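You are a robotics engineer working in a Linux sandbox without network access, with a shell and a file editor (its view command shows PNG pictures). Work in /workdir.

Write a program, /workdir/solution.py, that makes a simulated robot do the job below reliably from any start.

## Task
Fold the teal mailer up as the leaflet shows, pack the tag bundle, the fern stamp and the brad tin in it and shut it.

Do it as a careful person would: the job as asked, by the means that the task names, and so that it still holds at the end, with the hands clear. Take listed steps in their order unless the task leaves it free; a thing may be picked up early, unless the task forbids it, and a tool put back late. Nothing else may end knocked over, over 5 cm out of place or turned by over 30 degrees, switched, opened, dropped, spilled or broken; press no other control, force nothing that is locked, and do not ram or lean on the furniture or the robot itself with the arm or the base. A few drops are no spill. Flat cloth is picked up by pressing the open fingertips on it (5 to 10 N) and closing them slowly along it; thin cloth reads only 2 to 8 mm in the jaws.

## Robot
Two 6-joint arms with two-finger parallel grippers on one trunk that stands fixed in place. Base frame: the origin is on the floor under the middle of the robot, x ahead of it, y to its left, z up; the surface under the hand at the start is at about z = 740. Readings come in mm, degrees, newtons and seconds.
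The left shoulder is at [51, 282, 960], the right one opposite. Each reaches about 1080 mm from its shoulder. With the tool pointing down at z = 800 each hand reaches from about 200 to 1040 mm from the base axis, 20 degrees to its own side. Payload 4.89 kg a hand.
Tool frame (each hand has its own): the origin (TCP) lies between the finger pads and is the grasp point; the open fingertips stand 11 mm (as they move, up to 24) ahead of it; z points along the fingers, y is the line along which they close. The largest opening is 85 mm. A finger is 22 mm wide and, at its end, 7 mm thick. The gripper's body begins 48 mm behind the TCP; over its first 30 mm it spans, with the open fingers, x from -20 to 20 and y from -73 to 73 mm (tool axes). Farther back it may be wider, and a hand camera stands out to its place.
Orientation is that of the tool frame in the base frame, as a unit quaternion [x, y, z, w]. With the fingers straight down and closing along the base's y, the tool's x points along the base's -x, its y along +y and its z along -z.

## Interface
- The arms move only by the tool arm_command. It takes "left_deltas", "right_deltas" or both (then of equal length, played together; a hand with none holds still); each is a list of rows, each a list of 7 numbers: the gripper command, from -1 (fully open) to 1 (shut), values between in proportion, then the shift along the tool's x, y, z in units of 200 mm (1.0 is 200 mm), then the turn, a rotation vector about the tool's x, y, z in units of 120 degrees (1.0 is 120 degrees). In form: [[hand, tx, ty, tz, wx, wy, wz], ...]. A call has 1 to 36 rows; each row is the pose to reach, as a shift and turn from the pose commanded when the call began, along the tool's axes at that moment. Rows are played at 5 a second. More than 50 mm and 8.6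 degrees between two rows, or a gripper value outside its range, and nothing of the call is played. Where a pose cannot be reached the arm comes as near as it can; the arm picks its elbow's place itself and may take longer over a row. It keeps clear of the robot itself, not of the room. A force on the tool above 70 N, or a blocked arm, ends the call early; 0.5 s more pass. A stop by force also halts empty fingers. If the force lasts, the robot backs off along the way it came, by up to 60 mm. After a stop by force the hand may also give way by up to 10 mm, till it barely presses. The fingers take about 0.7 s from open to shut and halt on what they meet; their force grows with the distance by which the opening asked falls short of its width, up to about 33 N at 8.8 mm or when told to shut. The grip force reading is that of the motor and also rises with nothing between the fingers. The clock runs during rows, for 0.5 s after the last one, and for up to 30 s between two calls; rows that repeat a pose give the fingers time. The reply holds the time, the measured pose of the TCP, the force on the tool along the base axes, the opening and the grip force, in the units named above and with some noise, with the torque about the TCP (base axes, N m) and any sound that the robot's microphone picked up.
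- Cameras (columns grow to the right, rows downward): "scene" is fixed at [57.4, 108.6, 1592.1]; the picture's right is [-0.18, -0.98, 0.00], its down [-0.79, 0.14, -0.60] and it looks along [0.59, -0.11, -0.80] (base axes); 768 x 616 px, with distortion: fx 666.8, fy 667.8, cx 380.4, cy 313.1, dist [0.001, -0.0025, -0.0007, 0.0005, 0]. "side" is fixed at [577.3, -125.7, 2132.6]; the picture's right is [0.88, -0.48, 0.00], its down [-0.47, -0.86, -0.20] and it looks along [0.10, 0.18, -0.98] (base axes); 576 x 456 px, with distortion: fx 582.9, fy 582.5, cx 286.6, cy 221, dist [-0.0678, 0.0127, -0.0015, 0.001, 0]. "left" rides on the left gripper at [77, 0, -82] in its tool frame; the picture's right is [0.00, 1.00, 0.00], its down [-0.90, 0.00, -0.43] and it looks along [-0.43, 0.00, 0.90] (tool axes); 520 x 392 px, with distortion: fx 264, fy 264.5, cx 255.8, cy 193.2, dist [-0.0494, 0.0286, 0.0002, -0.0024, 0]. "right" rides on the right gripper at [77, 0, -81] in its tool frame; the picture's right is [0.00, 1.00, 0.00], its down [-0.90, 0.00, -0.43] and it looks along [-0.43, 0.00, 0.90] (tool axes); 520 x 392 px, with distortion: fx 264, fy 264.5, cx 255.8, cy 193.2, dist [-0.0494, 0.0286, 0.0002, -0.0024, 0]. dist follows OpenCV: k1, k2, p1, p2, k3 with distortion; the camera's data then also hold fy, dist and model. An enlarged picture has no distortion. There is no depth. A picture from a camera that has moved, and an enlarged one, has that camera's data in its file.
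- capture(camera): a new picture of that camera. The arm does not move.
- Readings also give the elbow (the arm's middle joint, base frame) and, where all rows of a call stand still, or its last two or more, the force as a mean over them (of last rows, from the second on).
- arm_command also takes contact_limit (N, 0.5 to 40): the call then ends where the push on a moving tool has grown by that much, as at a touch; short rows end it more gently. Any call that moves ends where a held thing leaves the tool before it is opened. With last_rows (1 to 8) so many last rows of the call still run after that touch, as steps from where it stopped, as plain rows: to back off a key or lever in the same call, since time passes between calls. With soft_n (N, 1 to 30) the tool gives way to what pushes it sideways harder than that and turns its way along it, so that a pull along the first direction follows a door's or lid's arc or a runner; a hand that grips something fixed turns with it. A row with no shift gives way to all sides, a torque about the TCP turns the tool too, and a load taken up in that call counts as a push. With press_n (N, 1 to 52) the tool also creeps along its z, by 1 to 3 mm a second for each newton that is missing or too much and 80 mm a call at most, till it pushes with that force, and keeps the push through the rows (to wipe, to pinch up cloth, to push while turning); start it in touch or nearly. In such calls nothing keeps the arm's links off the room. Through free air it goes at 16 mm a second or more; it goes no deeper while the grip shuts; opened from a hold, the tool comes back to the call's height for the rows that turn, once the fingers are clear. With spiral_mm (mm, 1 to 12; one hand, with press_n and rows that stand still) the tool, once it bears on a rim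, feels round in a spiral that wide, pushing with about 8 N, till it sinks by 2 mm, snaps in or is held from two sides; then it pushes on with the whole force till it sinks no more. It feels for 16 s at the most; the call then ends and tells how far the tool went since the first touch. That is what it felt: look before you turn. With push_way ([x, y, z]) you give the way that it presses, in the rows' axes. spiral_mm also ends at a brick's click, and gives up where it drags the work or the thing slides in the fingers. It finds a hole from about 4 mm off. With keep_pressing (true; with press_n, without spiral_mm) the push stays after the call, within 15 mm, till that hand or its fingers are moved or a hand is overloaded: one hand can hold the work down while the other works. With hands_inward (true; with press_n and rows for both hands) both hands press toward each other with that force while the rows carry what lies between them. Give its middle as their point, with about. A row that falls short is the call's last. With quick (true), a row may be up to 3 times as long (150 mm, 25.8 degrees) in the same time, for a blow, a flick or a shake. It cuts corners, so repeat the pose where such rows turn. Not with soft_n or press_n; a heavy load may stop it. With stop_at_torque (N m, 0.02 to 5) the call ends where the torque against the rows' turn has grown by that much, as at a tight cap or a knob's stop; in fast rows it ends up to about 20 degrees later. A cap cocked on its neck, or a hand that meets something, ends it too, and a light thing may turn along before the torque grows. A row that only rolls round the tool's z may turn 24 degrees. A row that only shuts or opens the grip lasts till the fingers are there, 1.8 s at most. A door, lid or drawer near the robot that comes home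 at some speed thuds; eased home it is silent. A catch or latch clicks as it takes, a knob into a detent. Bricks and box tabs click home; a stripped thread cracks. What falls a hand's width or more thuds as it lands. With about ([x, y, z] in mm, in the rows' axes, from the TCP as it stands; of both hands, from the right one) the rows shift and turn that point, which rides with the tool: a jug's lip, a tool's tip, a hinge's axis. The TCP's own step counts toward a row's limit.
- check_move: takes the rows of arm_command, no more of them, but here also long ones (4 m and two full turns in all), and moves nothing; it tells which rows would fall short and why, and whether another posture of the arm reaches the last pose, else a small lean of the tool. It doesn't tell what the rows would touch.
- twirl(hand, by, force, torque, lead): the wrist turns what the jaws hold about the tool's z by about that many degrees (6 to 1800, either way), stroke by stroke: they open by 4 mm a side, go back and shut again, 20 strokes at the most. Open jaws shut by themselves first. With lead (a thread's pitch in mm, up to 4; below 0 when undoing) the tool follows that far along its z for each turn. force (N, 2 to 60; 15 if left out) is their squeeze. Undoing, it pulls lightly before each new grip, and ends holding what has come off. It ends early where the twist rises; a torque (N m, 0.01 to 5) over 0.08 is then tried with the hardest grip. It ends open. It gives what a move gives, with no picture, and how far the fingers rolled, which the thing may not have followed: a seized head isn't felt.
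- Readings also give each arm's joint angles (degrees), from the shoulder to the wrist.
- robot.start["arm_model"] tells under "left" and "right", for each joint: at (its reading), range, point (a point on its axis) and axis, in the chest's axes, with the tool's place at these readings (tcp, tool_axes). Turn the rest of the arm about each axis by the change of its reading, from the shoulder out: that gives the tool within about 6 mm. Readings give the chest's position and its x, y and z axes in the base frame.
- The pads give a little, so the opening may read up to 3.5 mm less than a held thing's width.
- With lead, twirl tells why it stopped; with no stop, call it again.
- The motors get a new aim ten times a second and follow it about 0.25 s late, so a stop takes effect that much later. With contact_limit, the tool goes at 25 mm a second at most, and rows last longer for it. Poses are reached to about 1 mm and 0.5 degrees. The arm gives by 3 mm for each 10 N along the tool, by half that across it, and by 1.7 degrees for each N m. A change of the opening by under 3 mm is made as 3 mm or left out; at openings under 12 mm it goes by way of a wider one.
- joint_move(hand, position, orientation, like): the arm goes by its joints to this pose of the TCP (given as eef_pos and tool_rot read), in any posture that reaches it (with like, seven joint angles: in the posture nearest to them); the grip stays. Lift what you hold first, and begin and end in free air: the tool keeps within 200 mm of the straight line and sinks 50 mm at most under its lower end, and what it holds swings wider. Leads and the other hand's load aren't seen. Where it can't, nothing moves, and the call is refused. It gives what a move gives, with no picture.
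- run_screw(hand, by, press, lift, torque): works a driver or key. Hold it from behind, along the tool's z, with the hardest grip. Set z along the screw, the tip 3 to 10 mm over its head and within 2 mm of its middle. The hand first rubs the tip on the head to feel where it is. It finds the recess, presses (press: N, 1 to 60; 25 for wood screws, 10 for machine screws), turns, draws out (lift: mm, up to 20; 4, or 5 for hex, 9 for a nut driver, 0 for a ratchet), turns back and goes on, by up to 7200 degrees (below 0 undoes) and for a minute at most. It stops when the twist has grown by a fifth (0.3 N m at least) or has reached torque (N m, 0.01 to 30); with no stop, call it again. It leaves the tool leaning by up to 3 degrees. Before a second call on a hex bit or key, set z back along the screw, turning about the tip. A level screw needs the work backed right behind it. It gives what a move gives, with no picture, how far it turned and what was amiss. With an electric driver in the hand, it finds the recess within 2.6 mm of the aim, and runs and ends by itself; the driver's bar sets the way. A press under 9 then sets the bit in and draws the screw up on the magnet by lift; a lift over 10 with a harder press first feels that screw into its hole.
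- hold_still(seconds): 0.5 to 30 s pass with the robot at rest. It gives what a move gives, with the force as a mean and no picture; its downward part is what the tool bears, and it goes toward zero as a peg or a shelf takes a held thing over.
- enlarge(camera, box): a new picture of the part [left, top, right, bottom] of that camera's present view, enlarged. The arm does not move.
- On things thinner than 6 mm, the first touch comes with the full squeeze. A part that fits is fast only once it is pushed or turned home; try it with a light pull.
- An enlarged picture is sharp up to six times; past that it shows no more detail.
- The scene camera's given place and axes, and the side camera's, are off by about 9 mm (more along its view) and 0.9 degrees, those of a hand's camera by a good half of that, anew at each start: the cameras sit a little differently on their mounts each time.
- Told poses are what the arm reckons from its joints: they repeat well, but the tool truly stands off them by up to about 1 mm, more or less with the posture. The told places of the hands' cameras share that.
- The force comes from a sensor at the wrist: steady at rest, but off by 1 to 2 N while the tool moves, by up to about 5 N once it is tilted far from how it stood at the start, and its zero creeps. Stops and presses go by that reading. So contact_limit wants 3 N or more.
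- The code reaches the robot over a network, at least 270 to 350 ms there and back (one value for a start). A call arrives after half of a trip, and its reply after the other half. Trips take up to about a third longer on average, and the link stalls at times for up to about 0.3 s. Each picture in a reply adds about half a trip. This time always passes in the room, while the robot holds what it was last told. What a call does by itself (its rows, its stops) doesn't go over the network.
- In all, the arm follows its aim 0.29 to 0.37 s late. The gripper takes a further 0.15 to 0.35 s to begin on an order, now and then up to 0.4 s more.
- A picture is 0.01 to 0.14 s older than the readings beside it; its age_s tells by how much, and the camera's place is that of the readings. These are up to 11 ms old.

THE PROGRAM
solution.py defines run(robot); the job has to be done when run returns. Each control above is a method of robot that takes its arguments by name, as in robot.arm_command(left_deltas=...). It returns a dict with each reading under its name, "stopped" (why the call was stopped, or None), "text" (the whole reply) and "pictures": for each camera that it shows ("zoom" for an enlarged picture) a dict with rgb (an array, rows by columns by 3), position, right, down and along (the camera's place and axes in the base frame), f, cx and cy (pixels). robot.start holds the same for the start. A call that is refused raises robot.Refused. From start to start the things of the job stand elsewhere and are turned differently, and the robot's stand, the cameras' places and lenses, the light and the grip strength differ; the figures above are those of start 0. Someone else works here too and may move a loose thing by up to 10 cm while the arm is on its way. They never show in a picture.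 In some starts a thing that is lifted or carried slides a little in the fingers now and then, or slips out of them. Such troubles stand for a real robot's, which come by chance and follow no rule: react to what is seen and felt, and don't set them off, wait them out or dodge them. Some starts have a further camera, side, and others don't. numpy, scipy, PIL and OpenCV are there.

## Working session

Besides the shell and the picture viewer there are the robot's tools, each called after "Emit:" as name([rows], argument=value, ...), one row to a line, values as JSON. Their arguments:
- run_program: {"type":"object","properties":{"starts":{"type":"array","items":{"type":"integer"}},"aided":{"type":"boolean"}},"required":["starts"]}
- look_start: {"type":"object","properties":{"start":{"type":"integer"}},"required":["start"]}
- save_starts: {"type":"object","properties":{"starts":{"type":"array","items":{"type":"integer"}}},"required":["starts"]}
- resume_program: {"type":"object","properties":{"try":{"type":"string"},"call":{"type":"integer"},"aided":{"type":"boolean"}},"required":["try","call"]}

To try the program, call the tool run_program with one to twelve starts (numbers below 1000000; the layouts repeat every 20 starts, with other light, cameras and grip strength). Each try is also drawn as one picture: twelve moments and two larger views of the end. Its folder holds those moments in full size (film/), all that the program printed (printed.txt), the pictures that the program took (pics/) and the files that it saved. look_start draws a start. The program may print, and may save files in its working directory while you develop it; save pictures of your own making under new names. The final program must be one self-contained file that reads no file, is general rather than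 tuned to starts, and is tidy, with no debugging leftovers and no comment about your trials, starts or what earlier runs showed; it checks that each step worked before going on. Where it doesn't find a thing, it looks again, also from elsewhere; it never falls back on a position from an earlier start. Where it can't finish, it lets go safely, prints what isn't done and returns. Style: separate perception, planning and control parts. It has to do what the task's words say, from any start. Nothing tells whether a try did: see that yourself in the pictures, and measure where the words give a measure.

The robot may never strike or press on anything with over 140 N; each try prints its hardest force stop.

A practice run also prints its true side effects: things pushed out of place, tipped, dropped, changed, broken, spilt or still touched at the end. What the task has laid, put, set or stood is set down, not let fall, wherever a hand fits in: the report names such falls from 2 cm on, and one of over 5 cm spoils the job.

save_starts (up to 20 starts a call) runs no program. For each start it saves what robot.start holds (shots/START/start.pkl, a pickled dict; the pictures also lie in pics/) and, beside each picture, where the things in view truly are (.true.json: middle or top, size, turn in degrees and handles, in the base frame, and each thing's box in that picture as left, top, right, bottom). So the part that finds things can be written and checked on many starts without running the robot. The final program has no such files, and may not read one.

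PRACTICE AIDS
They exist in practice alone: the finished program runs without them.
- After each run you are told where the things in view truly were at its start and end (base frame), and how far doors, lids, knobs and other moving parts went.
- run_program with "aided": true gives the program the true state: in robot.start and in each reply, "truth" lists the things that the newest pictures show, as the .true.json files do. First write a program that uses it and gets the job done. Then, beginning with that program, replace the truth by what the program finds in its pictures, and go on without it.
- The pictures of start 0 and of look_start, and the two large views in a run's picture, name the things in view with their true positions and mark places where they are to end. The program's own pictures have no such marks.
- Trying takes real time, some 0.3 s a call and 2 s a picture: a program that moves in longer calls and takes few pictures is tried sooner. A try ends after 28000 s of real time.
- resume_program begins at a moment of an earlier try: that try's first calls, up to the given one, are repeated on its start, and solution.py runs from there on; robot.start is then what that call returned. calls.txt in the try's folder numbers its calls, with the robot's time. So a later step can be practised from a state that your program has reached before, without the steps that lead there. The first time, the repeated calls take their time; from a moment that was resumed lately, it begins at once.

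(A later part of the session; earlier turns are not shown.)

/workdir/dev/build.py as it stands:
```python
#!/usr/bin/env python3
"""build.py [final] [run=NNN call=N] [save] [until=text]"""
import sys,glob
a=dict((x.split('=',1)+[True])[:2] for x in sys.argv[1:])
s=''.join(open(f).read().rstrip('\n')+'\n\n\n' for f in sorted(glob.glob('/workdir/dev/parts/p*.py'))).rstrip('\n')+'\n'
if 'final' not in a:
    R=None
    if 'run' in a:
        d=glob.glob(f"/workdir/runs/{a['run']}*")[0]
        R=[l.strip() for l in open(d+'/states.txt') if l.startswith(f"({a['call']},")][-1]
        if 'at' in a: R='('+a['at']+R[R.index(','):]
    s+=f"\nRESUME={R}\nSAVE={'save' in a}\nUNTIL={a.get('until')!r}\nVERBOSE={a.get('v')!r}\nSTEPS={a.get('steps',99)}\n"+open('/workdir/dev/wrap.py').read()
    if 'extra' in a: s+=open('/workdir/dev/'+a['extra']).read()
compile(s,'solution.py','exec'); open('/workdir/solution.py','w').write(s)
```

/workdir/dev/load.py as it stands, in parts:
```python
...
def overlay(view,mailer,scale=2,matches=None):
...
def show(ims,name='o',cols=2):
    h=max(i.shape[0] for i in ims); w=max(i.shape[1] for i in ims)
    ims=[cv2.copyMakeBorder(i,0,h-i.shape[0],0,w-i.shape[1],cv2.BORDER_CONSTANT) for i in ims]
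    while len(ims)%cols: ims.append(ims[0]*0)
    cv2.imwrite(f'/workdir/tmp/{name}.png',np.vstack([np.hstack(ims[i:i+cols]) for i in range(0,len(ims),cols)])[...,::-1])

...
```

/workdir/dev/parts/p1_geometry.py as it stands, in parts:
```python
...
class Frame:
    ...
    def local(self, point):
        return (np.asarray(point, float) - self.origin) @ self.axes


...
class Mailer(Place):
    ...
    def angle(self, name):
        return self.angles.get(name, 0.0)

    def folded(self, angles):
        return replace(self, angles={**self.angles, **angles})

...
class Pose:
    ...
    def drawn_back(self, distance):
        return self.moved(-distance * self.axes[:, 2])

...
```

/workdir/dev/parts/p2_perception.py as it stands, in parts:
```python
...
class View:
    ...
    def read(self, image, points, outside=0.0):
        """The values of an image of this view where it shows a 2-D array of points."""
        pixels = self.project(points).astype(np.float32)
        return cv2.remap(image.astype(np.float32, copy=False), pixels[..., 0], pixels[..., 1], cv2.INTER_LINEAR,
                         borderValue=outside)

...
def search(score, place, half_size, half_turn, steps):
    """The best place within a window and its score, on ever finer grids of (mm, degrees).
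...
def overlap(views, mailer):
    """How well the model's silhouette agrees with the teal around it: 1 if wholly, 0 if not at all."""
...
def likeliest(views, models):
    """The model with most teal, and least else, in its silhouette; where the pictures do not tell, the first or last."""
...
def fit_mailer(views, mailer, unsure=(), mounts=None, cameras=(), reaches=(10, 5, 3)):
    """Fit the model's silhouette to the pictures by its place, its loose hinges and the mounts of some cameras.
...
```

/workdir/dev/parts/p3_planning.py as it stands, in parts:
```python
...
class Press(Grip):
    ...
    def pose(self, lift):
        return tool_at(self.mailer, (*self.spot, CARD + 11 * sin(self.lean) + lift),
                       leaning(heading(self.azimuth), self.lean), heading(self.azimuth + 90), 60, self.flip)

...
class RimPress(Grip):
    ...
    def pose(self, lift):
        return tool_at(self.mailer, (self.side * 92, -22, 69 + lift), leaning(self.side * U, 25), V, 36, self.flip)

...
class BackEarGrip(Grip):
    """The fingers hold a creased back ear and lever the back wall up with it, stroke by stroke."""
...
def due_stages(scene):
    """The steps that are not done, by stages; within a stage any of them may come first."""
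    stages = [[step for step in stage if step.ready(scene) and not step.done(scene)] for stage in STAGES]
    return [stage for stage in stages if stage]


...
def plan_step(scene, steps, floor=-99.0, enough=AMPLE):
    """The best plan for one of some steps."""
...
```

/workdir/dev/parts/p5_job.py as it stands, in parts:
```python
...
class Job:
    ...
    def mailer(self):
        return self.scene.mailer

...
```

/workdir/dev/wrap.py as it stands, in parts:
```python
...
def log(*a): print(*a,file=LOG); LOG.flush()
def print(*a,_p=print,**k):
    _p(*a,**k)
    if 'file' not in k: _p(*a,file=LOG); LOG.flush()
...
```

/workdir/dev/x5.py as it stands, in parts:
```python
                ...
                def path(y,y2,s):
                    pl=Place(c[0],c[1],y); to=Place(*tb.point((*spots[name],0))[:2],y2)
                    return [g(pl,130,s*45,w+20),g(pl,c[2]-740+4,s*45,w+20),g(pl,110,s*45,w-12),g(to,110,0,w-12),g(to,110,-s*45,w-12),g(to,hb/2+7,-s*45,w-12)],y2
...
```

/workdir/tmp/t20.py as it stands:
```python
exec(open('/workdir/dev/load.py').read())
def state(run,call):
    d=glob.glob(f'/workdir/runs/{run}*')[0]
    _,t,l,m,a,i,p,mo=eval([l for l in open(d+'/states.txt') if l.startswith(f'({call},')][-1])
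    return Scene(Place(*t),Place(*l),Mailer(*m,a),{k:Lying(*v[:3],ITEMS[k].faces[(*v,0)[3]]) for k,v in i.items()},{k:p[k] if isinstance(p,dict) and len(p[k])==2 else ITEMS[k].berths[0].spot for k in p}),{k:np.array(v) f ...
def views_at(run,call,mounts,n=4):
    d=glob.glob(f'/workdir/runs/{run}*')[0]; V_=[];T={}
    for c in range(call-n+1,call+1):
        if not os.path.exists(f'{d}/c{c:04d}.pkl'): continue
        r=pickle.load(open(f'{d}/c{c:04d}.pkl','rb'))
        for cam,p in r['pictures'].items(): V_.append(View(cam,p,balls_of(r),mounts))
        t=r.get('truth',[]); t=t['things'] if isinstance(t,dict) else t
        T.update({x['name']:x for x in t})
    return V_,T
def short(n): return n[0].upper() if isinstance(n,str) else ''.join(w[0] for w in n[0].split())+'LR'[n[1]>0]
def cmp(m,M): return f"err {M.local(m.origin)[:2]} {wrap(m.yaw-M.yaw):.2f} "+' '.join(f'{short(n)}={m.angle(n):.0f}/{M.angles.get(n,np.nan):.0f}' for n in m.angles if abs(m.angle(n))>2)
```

View /workdir/runs/068_start52/pics/309_zoom.png

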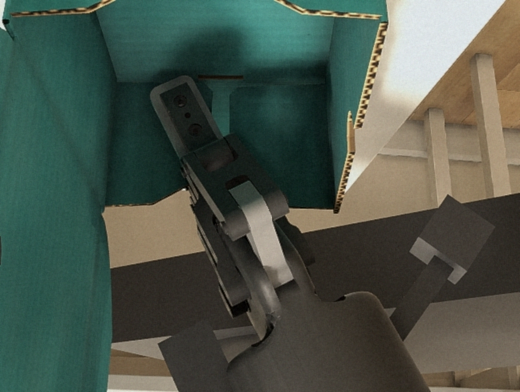

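```bash
cd /workdir; sed -n 215,252p runs/066_start52/calls.txt | cut -c1-200; grep -A12 '^raise the back' runs/066_start52/log.txt | cut -c1-200; python3 - <<'EOF'
import pickle,glob,numpy as np
for f in sorted(glob.glob('/workdir/runs/066_start52/c02[2-7]*.pkl')):
    r=pickle.load(open(f,'rb')); t=r['truth']; t=t['things'] if isinstance(t,dict) else t; T={x['name']:x for x in t}
    print(f[-8:],r['left_eef_pos'],r['left_contact_force'],r['left_moment'],[(k[12:],T[k].get('now'),T[k].get('tilt'),T[k]['centre'][2]) for k in ('teal mailer','teal mailer back wall','teal mailer front wall','teal mailer left front ear') if k in T])
EOF
```

```text
215 675.8 s capture
216 676.2 s capture
217 676.7 s capture
218 689.5 s arm_command
219 692.1 s arm_command
220 699.2 s arm_command
221 699.5 s capture
222 699.9 s capture
223 700.4 s capture
224 700.9 s capture
225 703.3 s arm_command
226 705.5 s arm_command
227 705.8 s capture
228 706.3 s capture
229 706.7 s capture
230 707.2 s capture
231 709.4 s arm_command
232 711.8 s arm_command
233 715.3 s arm_command
234 717.8 s arm_command
235 720.2 s arm_command
236 721.4 s arm_command
237 723.3 s arm_command
238 725.7 s arm_command
239 729.1 s arm_command
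240 731.9 s arm_command
241 734.3 s arm_command
242 735.5 s arm_command
243 737.0 s arm_command
244 739.6 s arm_command
245 743.2 s arm_command
246 745.5 s arm_command
247 747.1 s arm_command
248 748.6 s arm_command
249 755.3 s arm_command
250 755.6 s capture
251 756.1 s capture
252 756.5 s capture
raise the back wall and roll a side wall in [left slack 28] #217 real=634
   aim moved=0.6 ov=0.97 #224 t=699 err [ 0.3 -0.1] -0.2 
   aim moved=1.4 ov=0.95 #230 t=706 err [-0.8 -0.4] -0.3 
   #247 STOP stopped in row 4 (right hand): the held thing left the tool; the commanded pose is now the measured one
   aim moved=2.9 ov=0.95 #253 t=755 err [ 0.9 -0.3] -0.5 F=89/88 B=89/82 feL=87/87 beL=92/90 feR=88/87 beR=89/89
   aim moved=2.4 ov=0.95 #271 t=787 err [-0.3  0. ] -0.0 F=89/88 B=89/89 feL=87/88 beL=92/90 feR=88/87 beR=89/89 oR=33/34 tR=4/6 iR=6/4
   #291 STOP stopped in row 3 (right hand): the held thing left the tool; the commanded pose is now the measured one
   #303 heard: click
  inspect ov=0.91 #316 t=887 err [0.4 0.8] 0.2 F=89/88 B=89/89 feL=87/86 beL=92/89 feR=88/89 beR=89/89 oR=90/90 tR=90/90 iR=90/89
slide to [-153.8 -137.   -22.5] [left slack 30] #316 real=817
   aim moved=0.6 ov=0.95 #322 t=910 err [0.5 0.9] 0.1 
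  inspect ov=0.90 #334 t=943 err [0.5 0.4] -0.1 F=89/90 B=89/89 feL=87/86 beL=92/89 feR=88/89 beR=89/89 oR=90/90 tR=90/90 iR=90/89
roll the left side wall in [left slack 19] #334 real=857
0221.pkl [491.7, 333.4, 848.2] [-0.2, -0.4, 1.1] [0.04, -0.12, 0.07] [('', None, 0, 742.0), ('back wall', 0.0, None, 741.0), ('left front ear', 86.2, None, 774.0)]
0222.pkl [491.7, 333.4, 848.2] [-0.2, -0.4, 1.1] [0.04, -0.12, 0.07] [('', None, 0, 742.0), ('back wall', 0.0, None, 741.0), ('left front ear', 86.2, None, 774.0)]
0223.pkl [491.7, 333.4, 848.2] [-0.2, -0.4, 1.1] [0.04, -0.12, 0.07] [('', None, 0, 742.0), ('back wall', 0.0, None, 741.0), ('left front ear', 86.2, None, 774.0)]
0224.pkl [491.7, 333.4, 848.2] [-0.2, -0.4, 1.1] [0.04, -0.12, 0.07] [('', None, 0, 742.0), ('back wall', 0.0, None, 741.0), ('left front ear', 86.2, None, 774.0)]
0227.pkl [491.3, 333.1, 848.5] [0.1, -0.5, 1.2] [0.08, -0.09, 0.04] [('', None, 0, 742.0), ('back wall', -0.0, None, 742.0), ('front wall', 89.1, None, 775.0)]
0228.pkl [491.3, 333.1, 848.5] [0.1, -0.5, 1.2] [0.08, -0.09, 0.04] [('', None, 0, 742.0), ('back wall', -0.0, None, 742.0), ('front wall', 89.1, None, 775.0)]
0229.pkl [491.3, 333.1, 848.5] [0.1, -0.5, 1.2] [0.08, -0.09, 0.04] [('', None, 0, 742.0), ('back wall', -0.0, None, 742.0), ('front wall', 89.1, None, 775.0)]
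0230.pkl [491.3, 333.1, 848.5] [0.1, -0.5, 1.2] [0.08, -0.09, 0.04] [('', None, 0, 742.0), ('back wall', -0.0, None, 742.0), ('front wall', 89.1, None, 775.0)]
0250.pkl [429.5, 244.8, 775.4] [0.2, 3.5, 20.4] [-0.76, 0.83, -0.1] [('', None, 0, 742.0), ('back wall', 78.7, None, 775.0), ('front wall', 88.0, None, 775.0), ('left front ear', 86.3, None, 774.0)]
0251.pkl [429.5, 244.8, 775.4] [0.2, 3.5, 20.4] [-0.76, 0.83, -0.1] [('', None, 0, 742.0), ('back wall', 78.7, None, 775.0), ('front wall', 88.0, None, 775.0), ('left front ear', 86.3, None, 774.0)]
0252.pkl [429.5, 244.8, 775.4] [0.2, 3.5, 20.4] [-0.76, 0.83, -0.1] [('', None, 0, 742.0), ('back wall', 80.6, None, 775.0), ('front wall', 87.7, None, 775.0), ('left front ear', 87.0, None, 774.0)]
0253.pkl [429.5, 244.8, 775.4] [0.2, 3.5, 20.4] [-0.76, 0.83, -0.1] [('', None, 0, 742.0), ('back wall', 81.7, None, 775.0), ('front wall', 87.7, None, 775.0), ('left front ear', 87.4, None, 774.0)]
0268.pkl [429.1, 243.6, 768.7] [-2.3, 1.4, 20.7] [0.29, 0.12, 0.04] [('', None, 0, 742.0), ('back wall', 88.9, None, 775.0), ('front wall', 87.6, None, 775.0), ('left front ear', 87.6, None, 774.0)]
0269.pkl [429.1, 243.6, 768.7] [-2.3, 1.4, 20.7] [0.29, 0.12, 0.04] [('', None, 0, 742.0), ('back wall', 88.9, None, 775.0), ('front wall', 87.6, None, 775.0), ('left front ear', 87.6, None, 774.0)]
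0270.pkl [429.1, 243.6, 768.7] [-2.3, 1.4, 20.7] [0.29, 0.12, 0.04] [('', None, 0, 742.0), ('back wall', 88.9, None, 775.0), ('front wall', 87.6, None, 775.0), ('left front ear', 87.6, None, 774.0)]
0271.pkl [429.1, 243.6, 768.7] [-2.3, 1.4, 20.7] [0.29, 0.12, 0.04] [('', None, 0, 742.0), ('back wall', 88.9, None, 775.0), ('front wall', 87.6, None, 775.0), ('left front ear', 87.6, None, 774.0)]
```

```bash
cd /workdir; cat dev/load.py; cat > tmp/t51.py <<'EOF'
exec(open('/workdir/tmp/t20.py').read())
import time
sc,mo=state('066_start52',217)
for call,guess in ((240,21),(250,32),(264,88)):
  for cams in (('left','right','scene','side'),('left','right','scene'),('left','right'),('left',),('right',)):
    V_,T=views_at('068_start52',call,mo); V_=[v for v in V_ if v.camera in cams]
    for off in (0,8):
        t=time.time(); m=sc.mailer.folded({'back':guess+off})
        m1=likeliest(V_,[m.folded({'back':a}) for a in range(6,96,3)]+[m])
        m2=fit_mailer(V_,m1,['back'])
        print(call,cams,T['teal mailer back wall']['now'],m1.angle('back'),round(m2.angle('back'),1),round(overlap(V_,m2),2),m.local(m2.origin)[:2].round(1),round(time.time()-t,1))
EOF
OMP_NUM_THREADS=1 python3 tmp/t51.py
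cat > tmp/t52.py <<'EOF'
exec(open('/workdir/tmp/t20.py').read())
S=[]
for d in sorted(glob.glob('/workdir/runs/0[56]*')):
    if not os.path.exists(d+'/log.txt'): continue
    m=re.search(r'^raise the back.*?#(\d+)',open(d+'/log.txt').read(),re.M)
    if m:
        try: S.append((d[-11:],state(d.split('/')[-1],int(m.group(1)))[0]))
        except Exception as e: pass
for name,sc in S:
    o=[]
    for lean,rest in ((60,32),(68,36),(68,33),(68,29)):
        BackEarGrip.STROKES=((25, 28, 12, 53, 21), (46, 16, 18, 75, 32), (lean, 7, 25, 87, None))
        BackEarGrip.key_poses=lambda self:[self.pose(0, 0, 35).drawn_back(80), self.pose(0, 0, 35), self.pose(0, 53, 0), self.pose(1, 21, 35),self.pose(2, rest, 35), self.pose(2, 87, 0), self.pose(2, 87, 25).drawn_back(90)]
        o.append(round(plan_step(sc,due_stages(sc)[0]).slack))
    print(name,o)
EOF
OMP_NUM_THREADS=1 python3 tmp/t52.py
```

```text
import glob,pickle,json,time,sys,os
for f in sorted(glob.glob('/workdir/dev/parts/p*.py')): exec(compile(open(f).read(),f,'exec'))
np.set_printoptions(precision=2,suppress=True,linewidth=200)
def start(n): return pickle.load(open(f'/workdir/shots/{n}/start.pkl','rb'))
def truth(n):
    T={}
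    for c in ('left','right','side','scene'):
        f=f'/workdir/shots/{n}/pics/000_{c}.true.json'
        if os.path.exists(f): T.update({x['name']:x for x in json.load(open(f))['things']})
    return T
def balls_of(r):
    return np.vstack([body_balls(h,np.delete(np.array([r[h+'_joint angles']],float),2,1),[min(85,r[h+'_opening'])])[0] for h in HANDS])
def truemailer(T):
    A=[];B=[]
    ref={'teal mailer':(0,0),'teal mailer front wall':(0,-51.5),'teal mailer back wall':(0,51.5),'teal mailer left outer wall':(-88.2,0),'teal mailer right outer wall':(88.2,0)}
    flat=all(abs(t.get('now',0))<1 for t in T.values())
    if flat: ref.update({'teal mailer lid':(0,118.5),'teal mailer tuck flap':(0,218.3),'teal mailer left inner wall':(-162.1,0),'teal mailer right inner wall':(162.1,0),'teal mailer left wall top':(-155.2,0),'teal mailer right wall top':(155.2,0)})
    for k,p in ref.items():
        if k in T: A.append(p); B.append(T[k].get('pivot',T[k]['centre'])[:2])
    A=np.array(A,float);B=np.array(B,float)
    ax=[np.degrees(np.arctan2(T[k]['axis'][1],T[k]['axis'][0]))+d for k,d in (('teal mailer back wall',0),('teal mailer front wall',180),('teal mailer left outer wall',-90),('teal mailer right outer wall',90)) if k in T]
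    if 'teal mailer' in T: ax.append(T['teal mailer']['yaw'])
    yaw=ax[0]+np.mean([wrap(a-ax[0]) for a in ax])
    if len(A)>3:
        a=A-A.mean(0);b=B-B.mean(0); y2=np.degrees(np.arctan2((a[:,0]*b[:,1]-a[:,1]*b[:,0]).sum(),(a*b).sum())); yaw+=wrap(y2-yaw)*(0.9 if flat else 0.6)
    c=(B-A@turn(UP,yaw)[:2,:2].T).mean(0)
    N={'front wall':'front','back wall':'back','lid':'lid','tuck flap':'tuck'}
    for s,n in ((-1,'left'),(1,'right')): N.update({n+' front ear':('front ear',s),n+' back ear':('back ear',s),n+' lid wing':('wing',s),n+' outer wall':('outer',s),n+' wall top':('top',s),n+' inner wall':('inner',s)})
    return Mailer(c[0],c[1],yaw,{v:T['teal mailer '+k]['now'] for k,v in N.items() if 'teal mailer '+k in T})
def overlay(view,mailer,scale=2,matches=None):
    im=cv2.resize(np.clip(view.rgb*np.where(view.hidden,.6,1)[...,None]+view.hidden[...,None]*np.array([50,0,0]),0,255).astype(np.uint8),None,fx=scale,fy=scale,interpolation=cv2.INTER_CUBIC)
    fr=mailer.panels; fc=near_faces(view,mailer)
    for n,F in fr.items():
        p=(np.clip(view.project(F.point(OUTLINES[n]+fc[n])),-1e4,1e4)+.5)*scale-.5
        cv2.polylines(im,[(p*16).astype(np.int32)],True,(255,255,0),1,cv2.LINE_AA,4)
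    for n,l,nr,f in matches or []:
        p=view.project(fr[n].point(l)); p=p+(f-dot(p,nr))[:,None]*nr
        for q in (p+.5)*scale-.5: cv2.circle(im,(int(q[0]*16),int(q[1]*16)),20,(255,0,0),-1,cv2.LINE_AA,4)
    return im
def show(ims,name='o',cols=2):
    h=max(i.shape[0] for i in ims); w=max(i.shape[1] for i in ims)
    ims=[cv2.copyMakeBorder(i,0,h-i.shape[0],0,w-i.shape[1],cv2.BORDER_CONSTANT) for i in ims]
    while len(ims)%cols: ims.append(ims[0]*0)
    cv2.imwrite(f'/workdir/tmp/{name}.png',np.vstack([np.hstack(ims[i:i+cols]) for i in range(0,len(ims),cols)])[...,::-1])

def topview(view,place,half,step,z=0):
    t=np.arange(-half,half+step/2,step); x,y=np.meshgrid(t,t[::-1])
    return np.ascontiguousarray(np.clip(view.read(view.rgb,place.point(np.stack([x,y,x*0+z],-1))),0,255).astype(np.uint8))
240 ('left', 'right', 'scene', 'side') 20.2 18 20.8 0.95 [-0.5 -0.4] 0.3
240 ('left', 'right', 'scene', 'side') 20.2 18 20.8 0.95 [-0.5 -0.4] 0.3
240 ('left', 'right', 'scene') 20.2 21 19.6 0.96 [-0.8 -0.5] 0.2
240 ('left', 'right', 'scene') 20.2 18 19.3 0.96 [-0.8 -0.5] 0.2
240 ('left', 'right') 20.2 66 63.3 0.96 [-0.3 -0.6] 0.1
240 ('left', 'right') 20.2 66 63.3 0.96 [-0.3 -0.6] 0.1
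240 ('left',) 20.2 15 14.8 0.98 [1.7 0.6] 0.1
240 ('left',) 20.2 15 14.8 0.98 [1.7 0.6] 0.1
240 ('right',) 20.2 48 47.2 0.93 [-0.4 -0.4] 0.1
240 ('right',) 20.2 48 47.2 0.93 [-0.4 -0.4] 0.1
250 ('left', 'right', 'scene', 'side') 30.7 30 30.9 0.95 [-0.6 -0.7] 0.3
250 ('left', 'right', 'scene', 'side') 30.7 30 30.9 0.95 [-0.6 -0.7] 0.3
250 ('left', 'right', 'scene') 30.7 30 31.0 0.95 [-0.7 -0.8] 0.2
250 ('left', 'right', 'scene') 30.7 30 31.0 0.95 [-0.7 -0.8] 0.2
250 ('left', 'right') 30.7 54 53.2 0.95 [-0.5 -1. ] 0.1
250 ('left', 'right') 30.7 54 53.2 0.95 [-0.5 -1. ] 0.2
250 ('left',) 30.7 21 22.7 0.97 [-0.9 -0.5] 0.1
250 ('left',) 30.7 21 22.7 0.97 [-0.9 -0.5] 0.1
250 ('right',) 30.7 54 53.2 0.93 [-0.3 -0.8] 0.1
250 ('right',) 30.7 54 53.2 0.93 [-0.3 -0.8] 0.1
264 ('left', 'right', 'scene', 'side') 89.6 90 89.2 0.94 [-0.5  0. ] 0.3
264 ('left', 'right', 'scene', 'side') 89.6 90 89.2 0.94 [-0.5  0. ] 0.3
264 ('left', 'right', 'scene') 89.6 88 88.7 0.94 [-0.6  0. ] 0.2
264 ('left', 'right', 'scene') 89.6 90 88.7 0.94 [-0.6  0. ] 0.2
264 ('left', 'right') 89.6 88 89.4 0.95 [-0.6 -0.1] 0.2
264 ('left', 'right') 89.6 90 89.5 0.95 [-0.6 -0.1] 0.2
264 ('left',) 89.6 88 88.0 0.98 [-1.4  1.7] 0.1
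264 ('left',) 89.6 96 96.0 0.98 [-1.1  1.7] 0.1
264 ('right',) 89.6 88 89.1 0.92 [-0.3 -1.1] 0.1
264 ('right',) 89.6 90 89.1 0.92 [-0.3 -1.1] 0.1
052_start28 [26, 26, 26, 26]
052_start29 [25, 25, 25, 25]
052_start30 [23, 23, 23, 23]
052_start31 [25, 25, 25, 25]
052_start32 [26, 26, 26, 26]
058_start29 [26, 26, 26, 26]
058_start35 [-42, -47, -47, -47]
058_start38 [21, 21, 21, 21]
060_start40 [28, 28, 28, 28]
060_start41 [28, 28, 28, 28]
060_start42 [28, 28, 28, 28]
060_start43 [20, 20, 20, 20]
060_start44 [26, 26, 26, 26]
060_start45 [16, 16, 16, 16]
060_start46 [28, 28, 28, 28]
060_start47 [28, 28, 28, 28]
060_start48 [28, 28, 28, 28]
060_start49 [28, 28, 28, 28]
060_start50 [22, 22, 22, 22]
060_start51 [23, 23, 23, 23]
066_start52 [28, 28, 28, 28]
066_start53 [28, 28, 28, 28]
066_start54 [26, 26, 26, 26]
066_start55 [23, 28, 28, 28]
066_start56 [28, 28, 28, 28]
066_start57 [26, 26, 26, 26]
066_start58 [28, 28, 28, 28]
066_start59 [28, 28, 28, 28]
066_start62 [28, 28, 28, 28]
066_start64 [18, 18, 18, 18]
066_start68 [28, 28, 28, 28]
066_start70 [22, 22, 22, 22]
```

```bash
cd /workdir; cat > tmp/t53.py <<'EOF'
exec(open('/workdir/tmp/t20.py').read())
sc,mo=state('066_start52',217)
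V_,T=views_at('068_start52',250,mo)
m=sc.mailer.folded({'back':30.7})
show([overlay(v,m,1) for v in V_],'o',2)
EOF
OMP_NUM_THREADS=1 python3 tmp/t53.py
```

```text
(no output)
```

View /workdir/tmp/o.png

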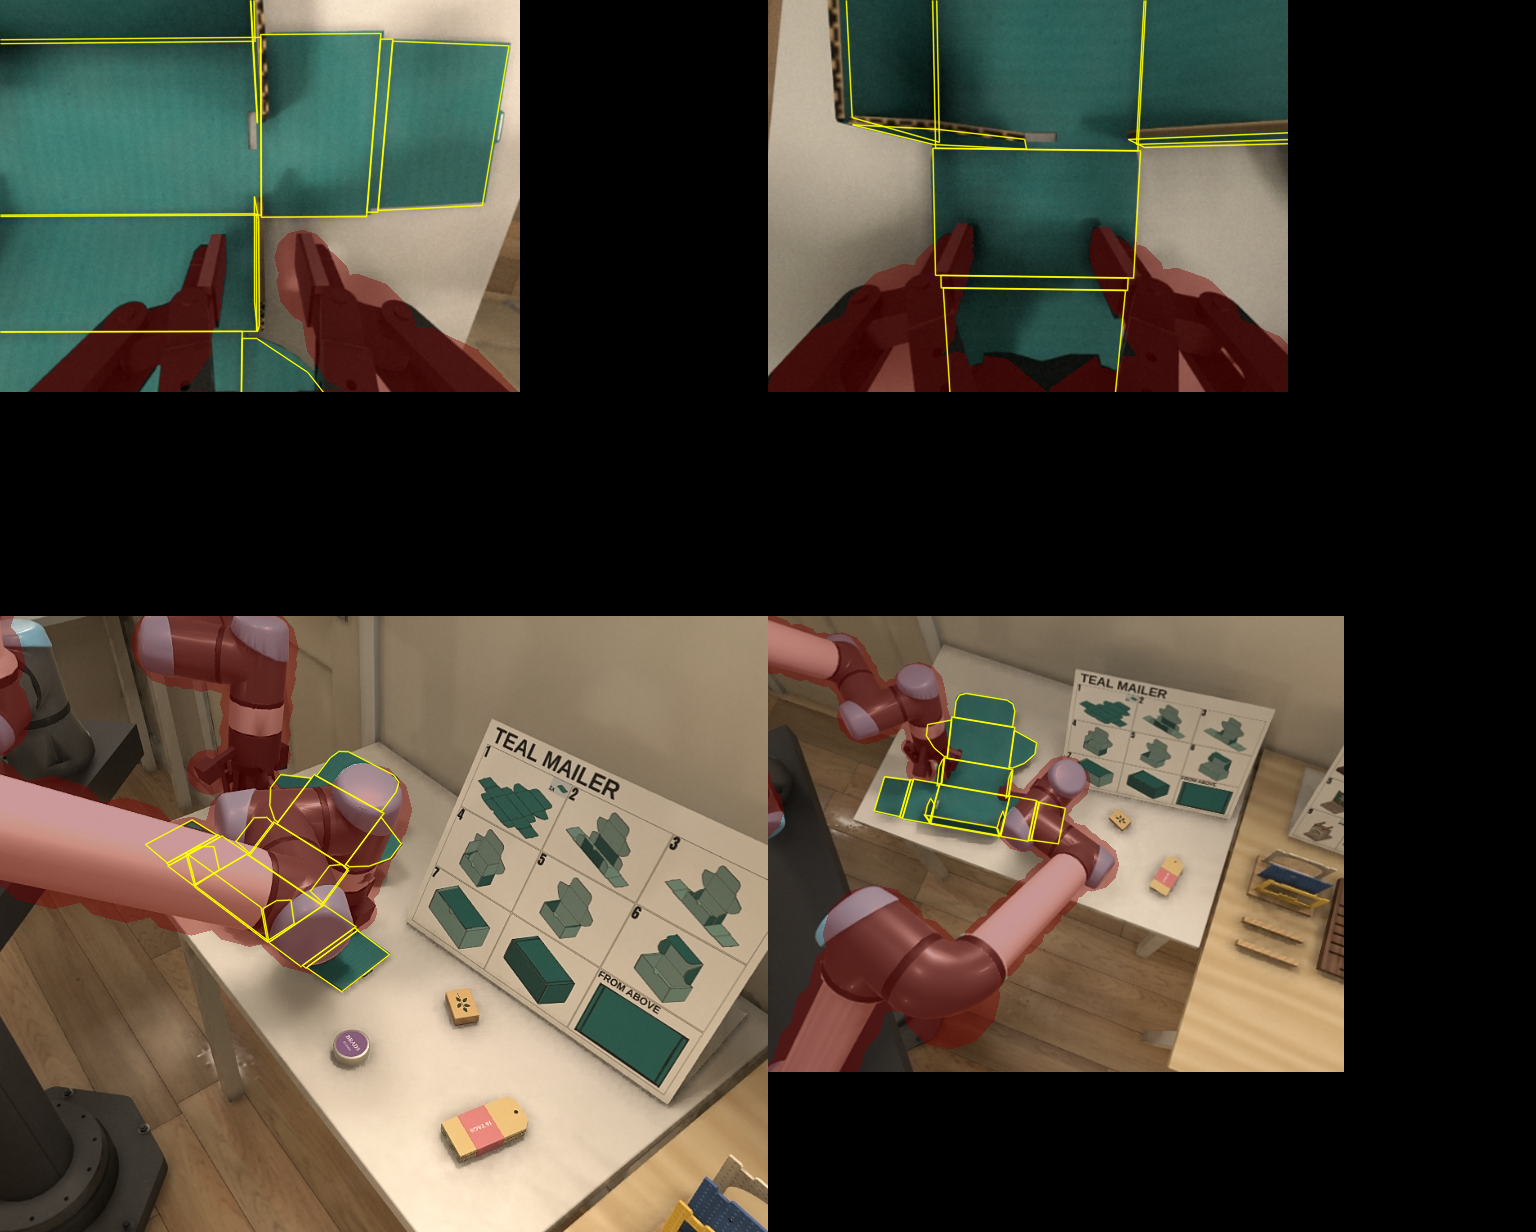

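```bash
cd /workdir; cat > dev/x6.py <<'EOF'

BackEarGrip.STROKES = ((25, 28, 12, 54, 23), (46, 18, 18, 77, 35), (68, 16, 25, 90, None))
EOF
python3 dev/build.py save run=066_start64 call=208 v=raise steps=1 extra=x6.py
```

```text
(no output)
```

Emit:
resume_program(try="066_start64", call=208, aided=true)

```text
start 64: the program ran to its end; ended at 637 s after 17 calls; force stops 0; side effects: none; picture: runs/069_start64/film.png
truly, at the start (base frame, mm): teal mailer middle [337.0, -216.0, 741.0], turned -63.0 degrees; tag bundle middle [404.0, -516.0, 748.0], turned -95.0 degrees; teal mailer inside top [340.0, -215.0, 743.0], turned -63.0 degrees; fern stamp middle [359.0, -612.0, 748.0], turned -32.0 degrees; brad tin middle [308.0, -544.0, 748.0], turned -75.0 degrees; teal mailer left lid wing middle [441.0, -50.0, 741.0], turned to 0.0 degrees (shut 90.0, open 0.0); teal mailer lid middle [487.0, -141.0, 741.0], turned to -0.0 degrees (shut 90.0, open 0.0); teal mailer tuck flap middle [558.0, -105.0, 741.0], turned to -0.0 degrees (shut 90.0, open 0.0); teal mailer back wall middle [413.0, -178.0, 741.0], turned to -0.0 degrees (shut 90.0, open 0.0); teal mailer right inner wall middle [424.0, -391.0, 741.0], turned to -0.0 degrees (shut 90.0, open 0.0); teal mailer left back ear middle [363.0, -83.0, 741.0], turned to 0.0 degrees (shut 90.0, open 0.0); teal mailer right front ear middle [310.0, -350.0, 741.0], turned to -0.0 degrees (shut 90.0, open 0.0); teal mailer right wall top middle [408.0, -358.0, 741.0], turned to -0.0 degrees (shut 90.0, open 0.0); teal mailer right lid wing middle [532.0, -232.0, 741.0], turned to 0.0 degrees (shut 90.0, open 0.0); teal mailer right outer wall middle [391.0, -326.0, 741.0], turned to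 -0.0 degrees (shut 90.0, open 0.0); teal mailer right back ear middle [459.0, -275.0, 741.0], turned to 0.0 degrees (shut 90.0, open 0.0)
truly, at the end (base frame, mm): teal mailer middle [405.0, -224.0, 742.0], turned -73.0 degrees; tag bundle middle [404.0, -516.0, 748.0], turned -95.0 degrees; teal mailer inside top [409.0, -223.0, 743.0], turned -73.0 degrees; fern stamp middle [359.0, -612.0, 748.0], turned -32.0 degrees; brad tin middle [308.0, -544.0, 748.0], turned -75.0 degrees; teal mailer left back ear middle [461.0, -118.0, 764.0], turned to 88.9 degrees (shut 90.0, open 0.0); teal mailer right back ear middle [510.0, -282.0, 764.0], turned to 89.2 degrees (shut 90.0, open 0.0); teal mailer left front ear middle [353.0, -150.0, 774.0], turned to 85.9 degrees (shut 90.0, open 0.0); teal mailer right front ear middle [402.0, -315.0, 774.0], turned to 86.8 degrees (shut 90.0, open 0.0); teal mailer left outer wall middle [370.0, -107.0, 742.0], turned to 0.0 degrees (shut 90.0, open 0.0); teal mailer left wall top middle [360.0, -72.0, 742.0], turned to -0.0 degrees (shut 90.0, open 0.0); teal mailer right outer wall middle [440.0, -341.0, 742.0], turned to -0.0 degrees (shut 90.0, open 0.0); teal mailer right wall top middle [451.0, -376.0, 742.0], turned to 0.0 degrees (shut 90.0, open 0.0); teal mailer left inner wall middle [350.0, -37.0, 742.0], turned to -0.0 degrees (shut 90.0, open 0.0); teal mailer right inner wall middle [461.0, -411.0, 742.0], turned to -0.0 degrees (shut 90.0, open 0.0); teal mailer front wall middle [356.0, -239.0, 775.0], turned to 89.2 degrees (shut 90.0, open 0.0)
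truly, parts that move: teal mailer left lid wing turns from 90 (shut) to 0 (open) degrees: 0 at the start, 0 to 0.1 on the way, 0.1 at the end; teal mailer lid turns from 90 (shut) to 0 (open) degrees: -0 at the start, -0 to -0 on the way, -0 at the end; teal mailer tuck flap turns from 90 (shut) to 0 (open) degrees: -0 at the start, -0 to -0 on the way, -0 at the end; teal mailer back wall turns from 90 (shut) to 0 (open) degrees: -0 at the start, -0 to 0.1 on the way, 0.1 at the end; teal mailer right inner wall turns from 90 (shut) to 0 (open) degrees: -0 at the start, -0 to -0 on the way, -0 at the end; teal mailer left back ear turns from 90 (shut) to 0 (open) degrees: 0 at the start, 0 to 90 on the way, 88.9 at the end; teal mailer right front ear turns from 90 (shut) to 0 (open) degrees: -0 at the start, -0 to 86.9 on the way, 86.8 at the end; teal mailer right wall top turns from 90 (shut) to 0 (open) degrees: -0 at the start, -0 to -0 on the way, 0 at the end
ENDED Lost('until')
```

```bash
cd /workdir; R=$(ls -d runs/* | tail -1); cut -c1-260 $R/log.txt | sed 's/oF.*box/box/' | awk 'NR<32 || /=/ || /#/'
```

```text
slide to [-169.9  -65.1   16.8] [left slack 30] #208 real=6
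   aim moved=0.2 ov=0.95 #214 t=610 err [0.6 0.5] -0.1 
  inspect ov=0.94 #225 t=634 err [0.4 0.5] -0.2 F=90/89 feL=87/86 beL=88/89 feR=87/87 beR=89/89
ENDED Lost('until')
```

```bash
cd /workdir; cat >> dev/x6.py <<'EOF'
GOOD=14
EOF
python3 dev/build.py save run=066_start64 call=208 v=raise steps=1 extra=x6.py
```

```text
(no output)
```

Emit:
resume_program(try="066_start64", call=208, aided=true)

```text
start 64: the program ran to its end; ended at 825 s after 108 calls; force stops 0; side effects: none; picture: runs/070_start64/film.png
truly, at the start (base frame, mm): teal mailer middle [337.0, -216.0, 741.0], turned -63.0 degrees; tag bundle middle [404.0, -516.0, 748.0], turned -95.0 degrees; teal mailer inside top [340.0, -215.0, 743.0], turned -63.0 degrees; fern stamp middle [359.0, -612.0, 748.0], turned -32.0 degrees; brad tin middle [308.0, -544.0, 748.0], turned -75.0 degrees; teal mailer left lid wing middle [441.0, -50.0, 741.0], turned to 0.0 degrees (shut 90.0, open 0.0); teal mailer lid middle [487.0, -141.0, 741.0], turned to -0.0 degrees (shut 90.0, open 0.0); teal mailer tuck flap middle [558.0, -105.0, 741.0], turned to -0.0 degrees (shut 90.0, open 0.0); teal mailer back wall middle [413.0, -178.0, 741.0], turned to -0.0 degrees (shut 90.0, open 0.0); teal mailer right inner wall middle [424.0, -391.0, 741.0], turned to -0.0 degrees (shut 90.0, open 0.0); teal mailer left back ear middle [363.0, -83.0, 741.0], turned to 0.0 degrees (shut 90.0, open 0.0); teal mailer right front ear middle [310.0, -350.0, 741.0], turned to -0.0 degrees (shut 90.0, open 0.0); teal mailer right wall top middle [408.0, -358.0, 741.0], turned to -0.0 degrees (shut 90.0, open 0.0); teal mailer right lid wing middle [532.0, -232.0, 741.0], turned to 0.0 degrees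 (shut 90.0, open 0.0); teal mailer right outer wall middle [391.0, -326.0, 741.0], turned to -0.0 degrees (shut 90.0, open 0.0); teal mailer right back ear middle [459.0, -275.0, 741.0], turned to 0.0 degrees (shut 90.0, open 0.0)
truly, at the end (base frame, mm): teal mailer middle [427.0, -166.0, 741.0], turned -86.0 degrees; tag bundle middle [404.0, -516.0, 748.0], turned -95.0 degrees; teal mailer inside top [431.0, -166.0, 743.0], turned -86.0 degrees; fern stamp middle [359.0, -612.0, 748.0], turned -32.0 degrees; brad tin middle [308.0, -544.0, 748.0], turned -75.0 degrees; teal mailer right inner wall middle [434.0, -264.0, 811.0], turned to 59.0 degrees (shut 90.0, open 0.0); teal mailer right wall top middle [436.0, -295.0, 797.0], turned to 50.6 degrees (shut 90.0, open 0.0); teal mailer right lid wing middle [564.0, -259.0, 827.0], turned to -1.2 degrees (shut 90.0, open 0.0); teal mailer left lid wing middle [551.0, -56.0, 828.0], turned to 0.1 degrees (shut 90.0, open 0.0); teal mailer tuck flap middle [611.0, -154.0, 887.0], turned to -0.0 degrees (shut 90.0, open 0.0); teal mailer right front ear middle [403.0, -254.0, 774.0], turned to 86.9 degrees (shut 90.0, open 0.0); teal mailer right back ear middle [489.0, -252.0, 780.0], turned to 77.0 degrees (shut 90.0, open 0.0); teal mailer right outer wall middle [434.0, -275.0, 768.0], turned to 51.5 degrees (shut 90.0, open 0.0); teal mailer left front ear middle [393.0, -82.0, 774.0], turned to 86.0 degrees (shut 90.0, open 0.0); teal mailer left back ear middle [478.0, -77.0, 780.0], turned to 87.5 degrees (shut 90.0, open 0.0); teal mailer lid middle [557.0, -158.0, 828.0], turned to -0.3 degrees (shut 90.0, open 0.0)
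truly, parts that move: teal mailer left lid wing turns from 90 (shut) to 0 (open) degrees: 0 at the start, 0 to 0.1 on the way, 0.1 at the end; teal mailer lid turns from 90 (shut) to 0 (open) degrees: -0 at the start, -2.3 to -0 on the way, -0.3 at the end; teal mailer tuck flap turns from 90 (shut) to 0 (open) degrees: -0 at the start, -0 to -0 on the way, -0 at the end; teal mailer back wall turns from 90 (shut) to 0 (open) degrees: -0 at the start, -0 to 92.7 on the way, 47.9 at the end; teal mailer right inner wall turns from 90 (shut) to 0 (open) degrees: -0 at the start, -0 to 110.5 on the way, 59 at the end; teal mailer left back ear turns from 90 (shut) to 0 (open) degrees: 0 at the start, 0 to 90.8 on the way, 87.5 at the end; teal mailer right front ear turns from 90 (shut) to 0 (open) degrees: -0 at the start, -0 to 90.1 on the way, 86.9 at the end; teal mailer right wall top turns from 90 (shut) to 0 (open) degrees: -0 at the start, -0 to 98.4 on the way, 50.6 at the end
trouble with 'raise the back wall and roll a side wall in': the side wall's tab did not click home
ENDED Lost('until')
```

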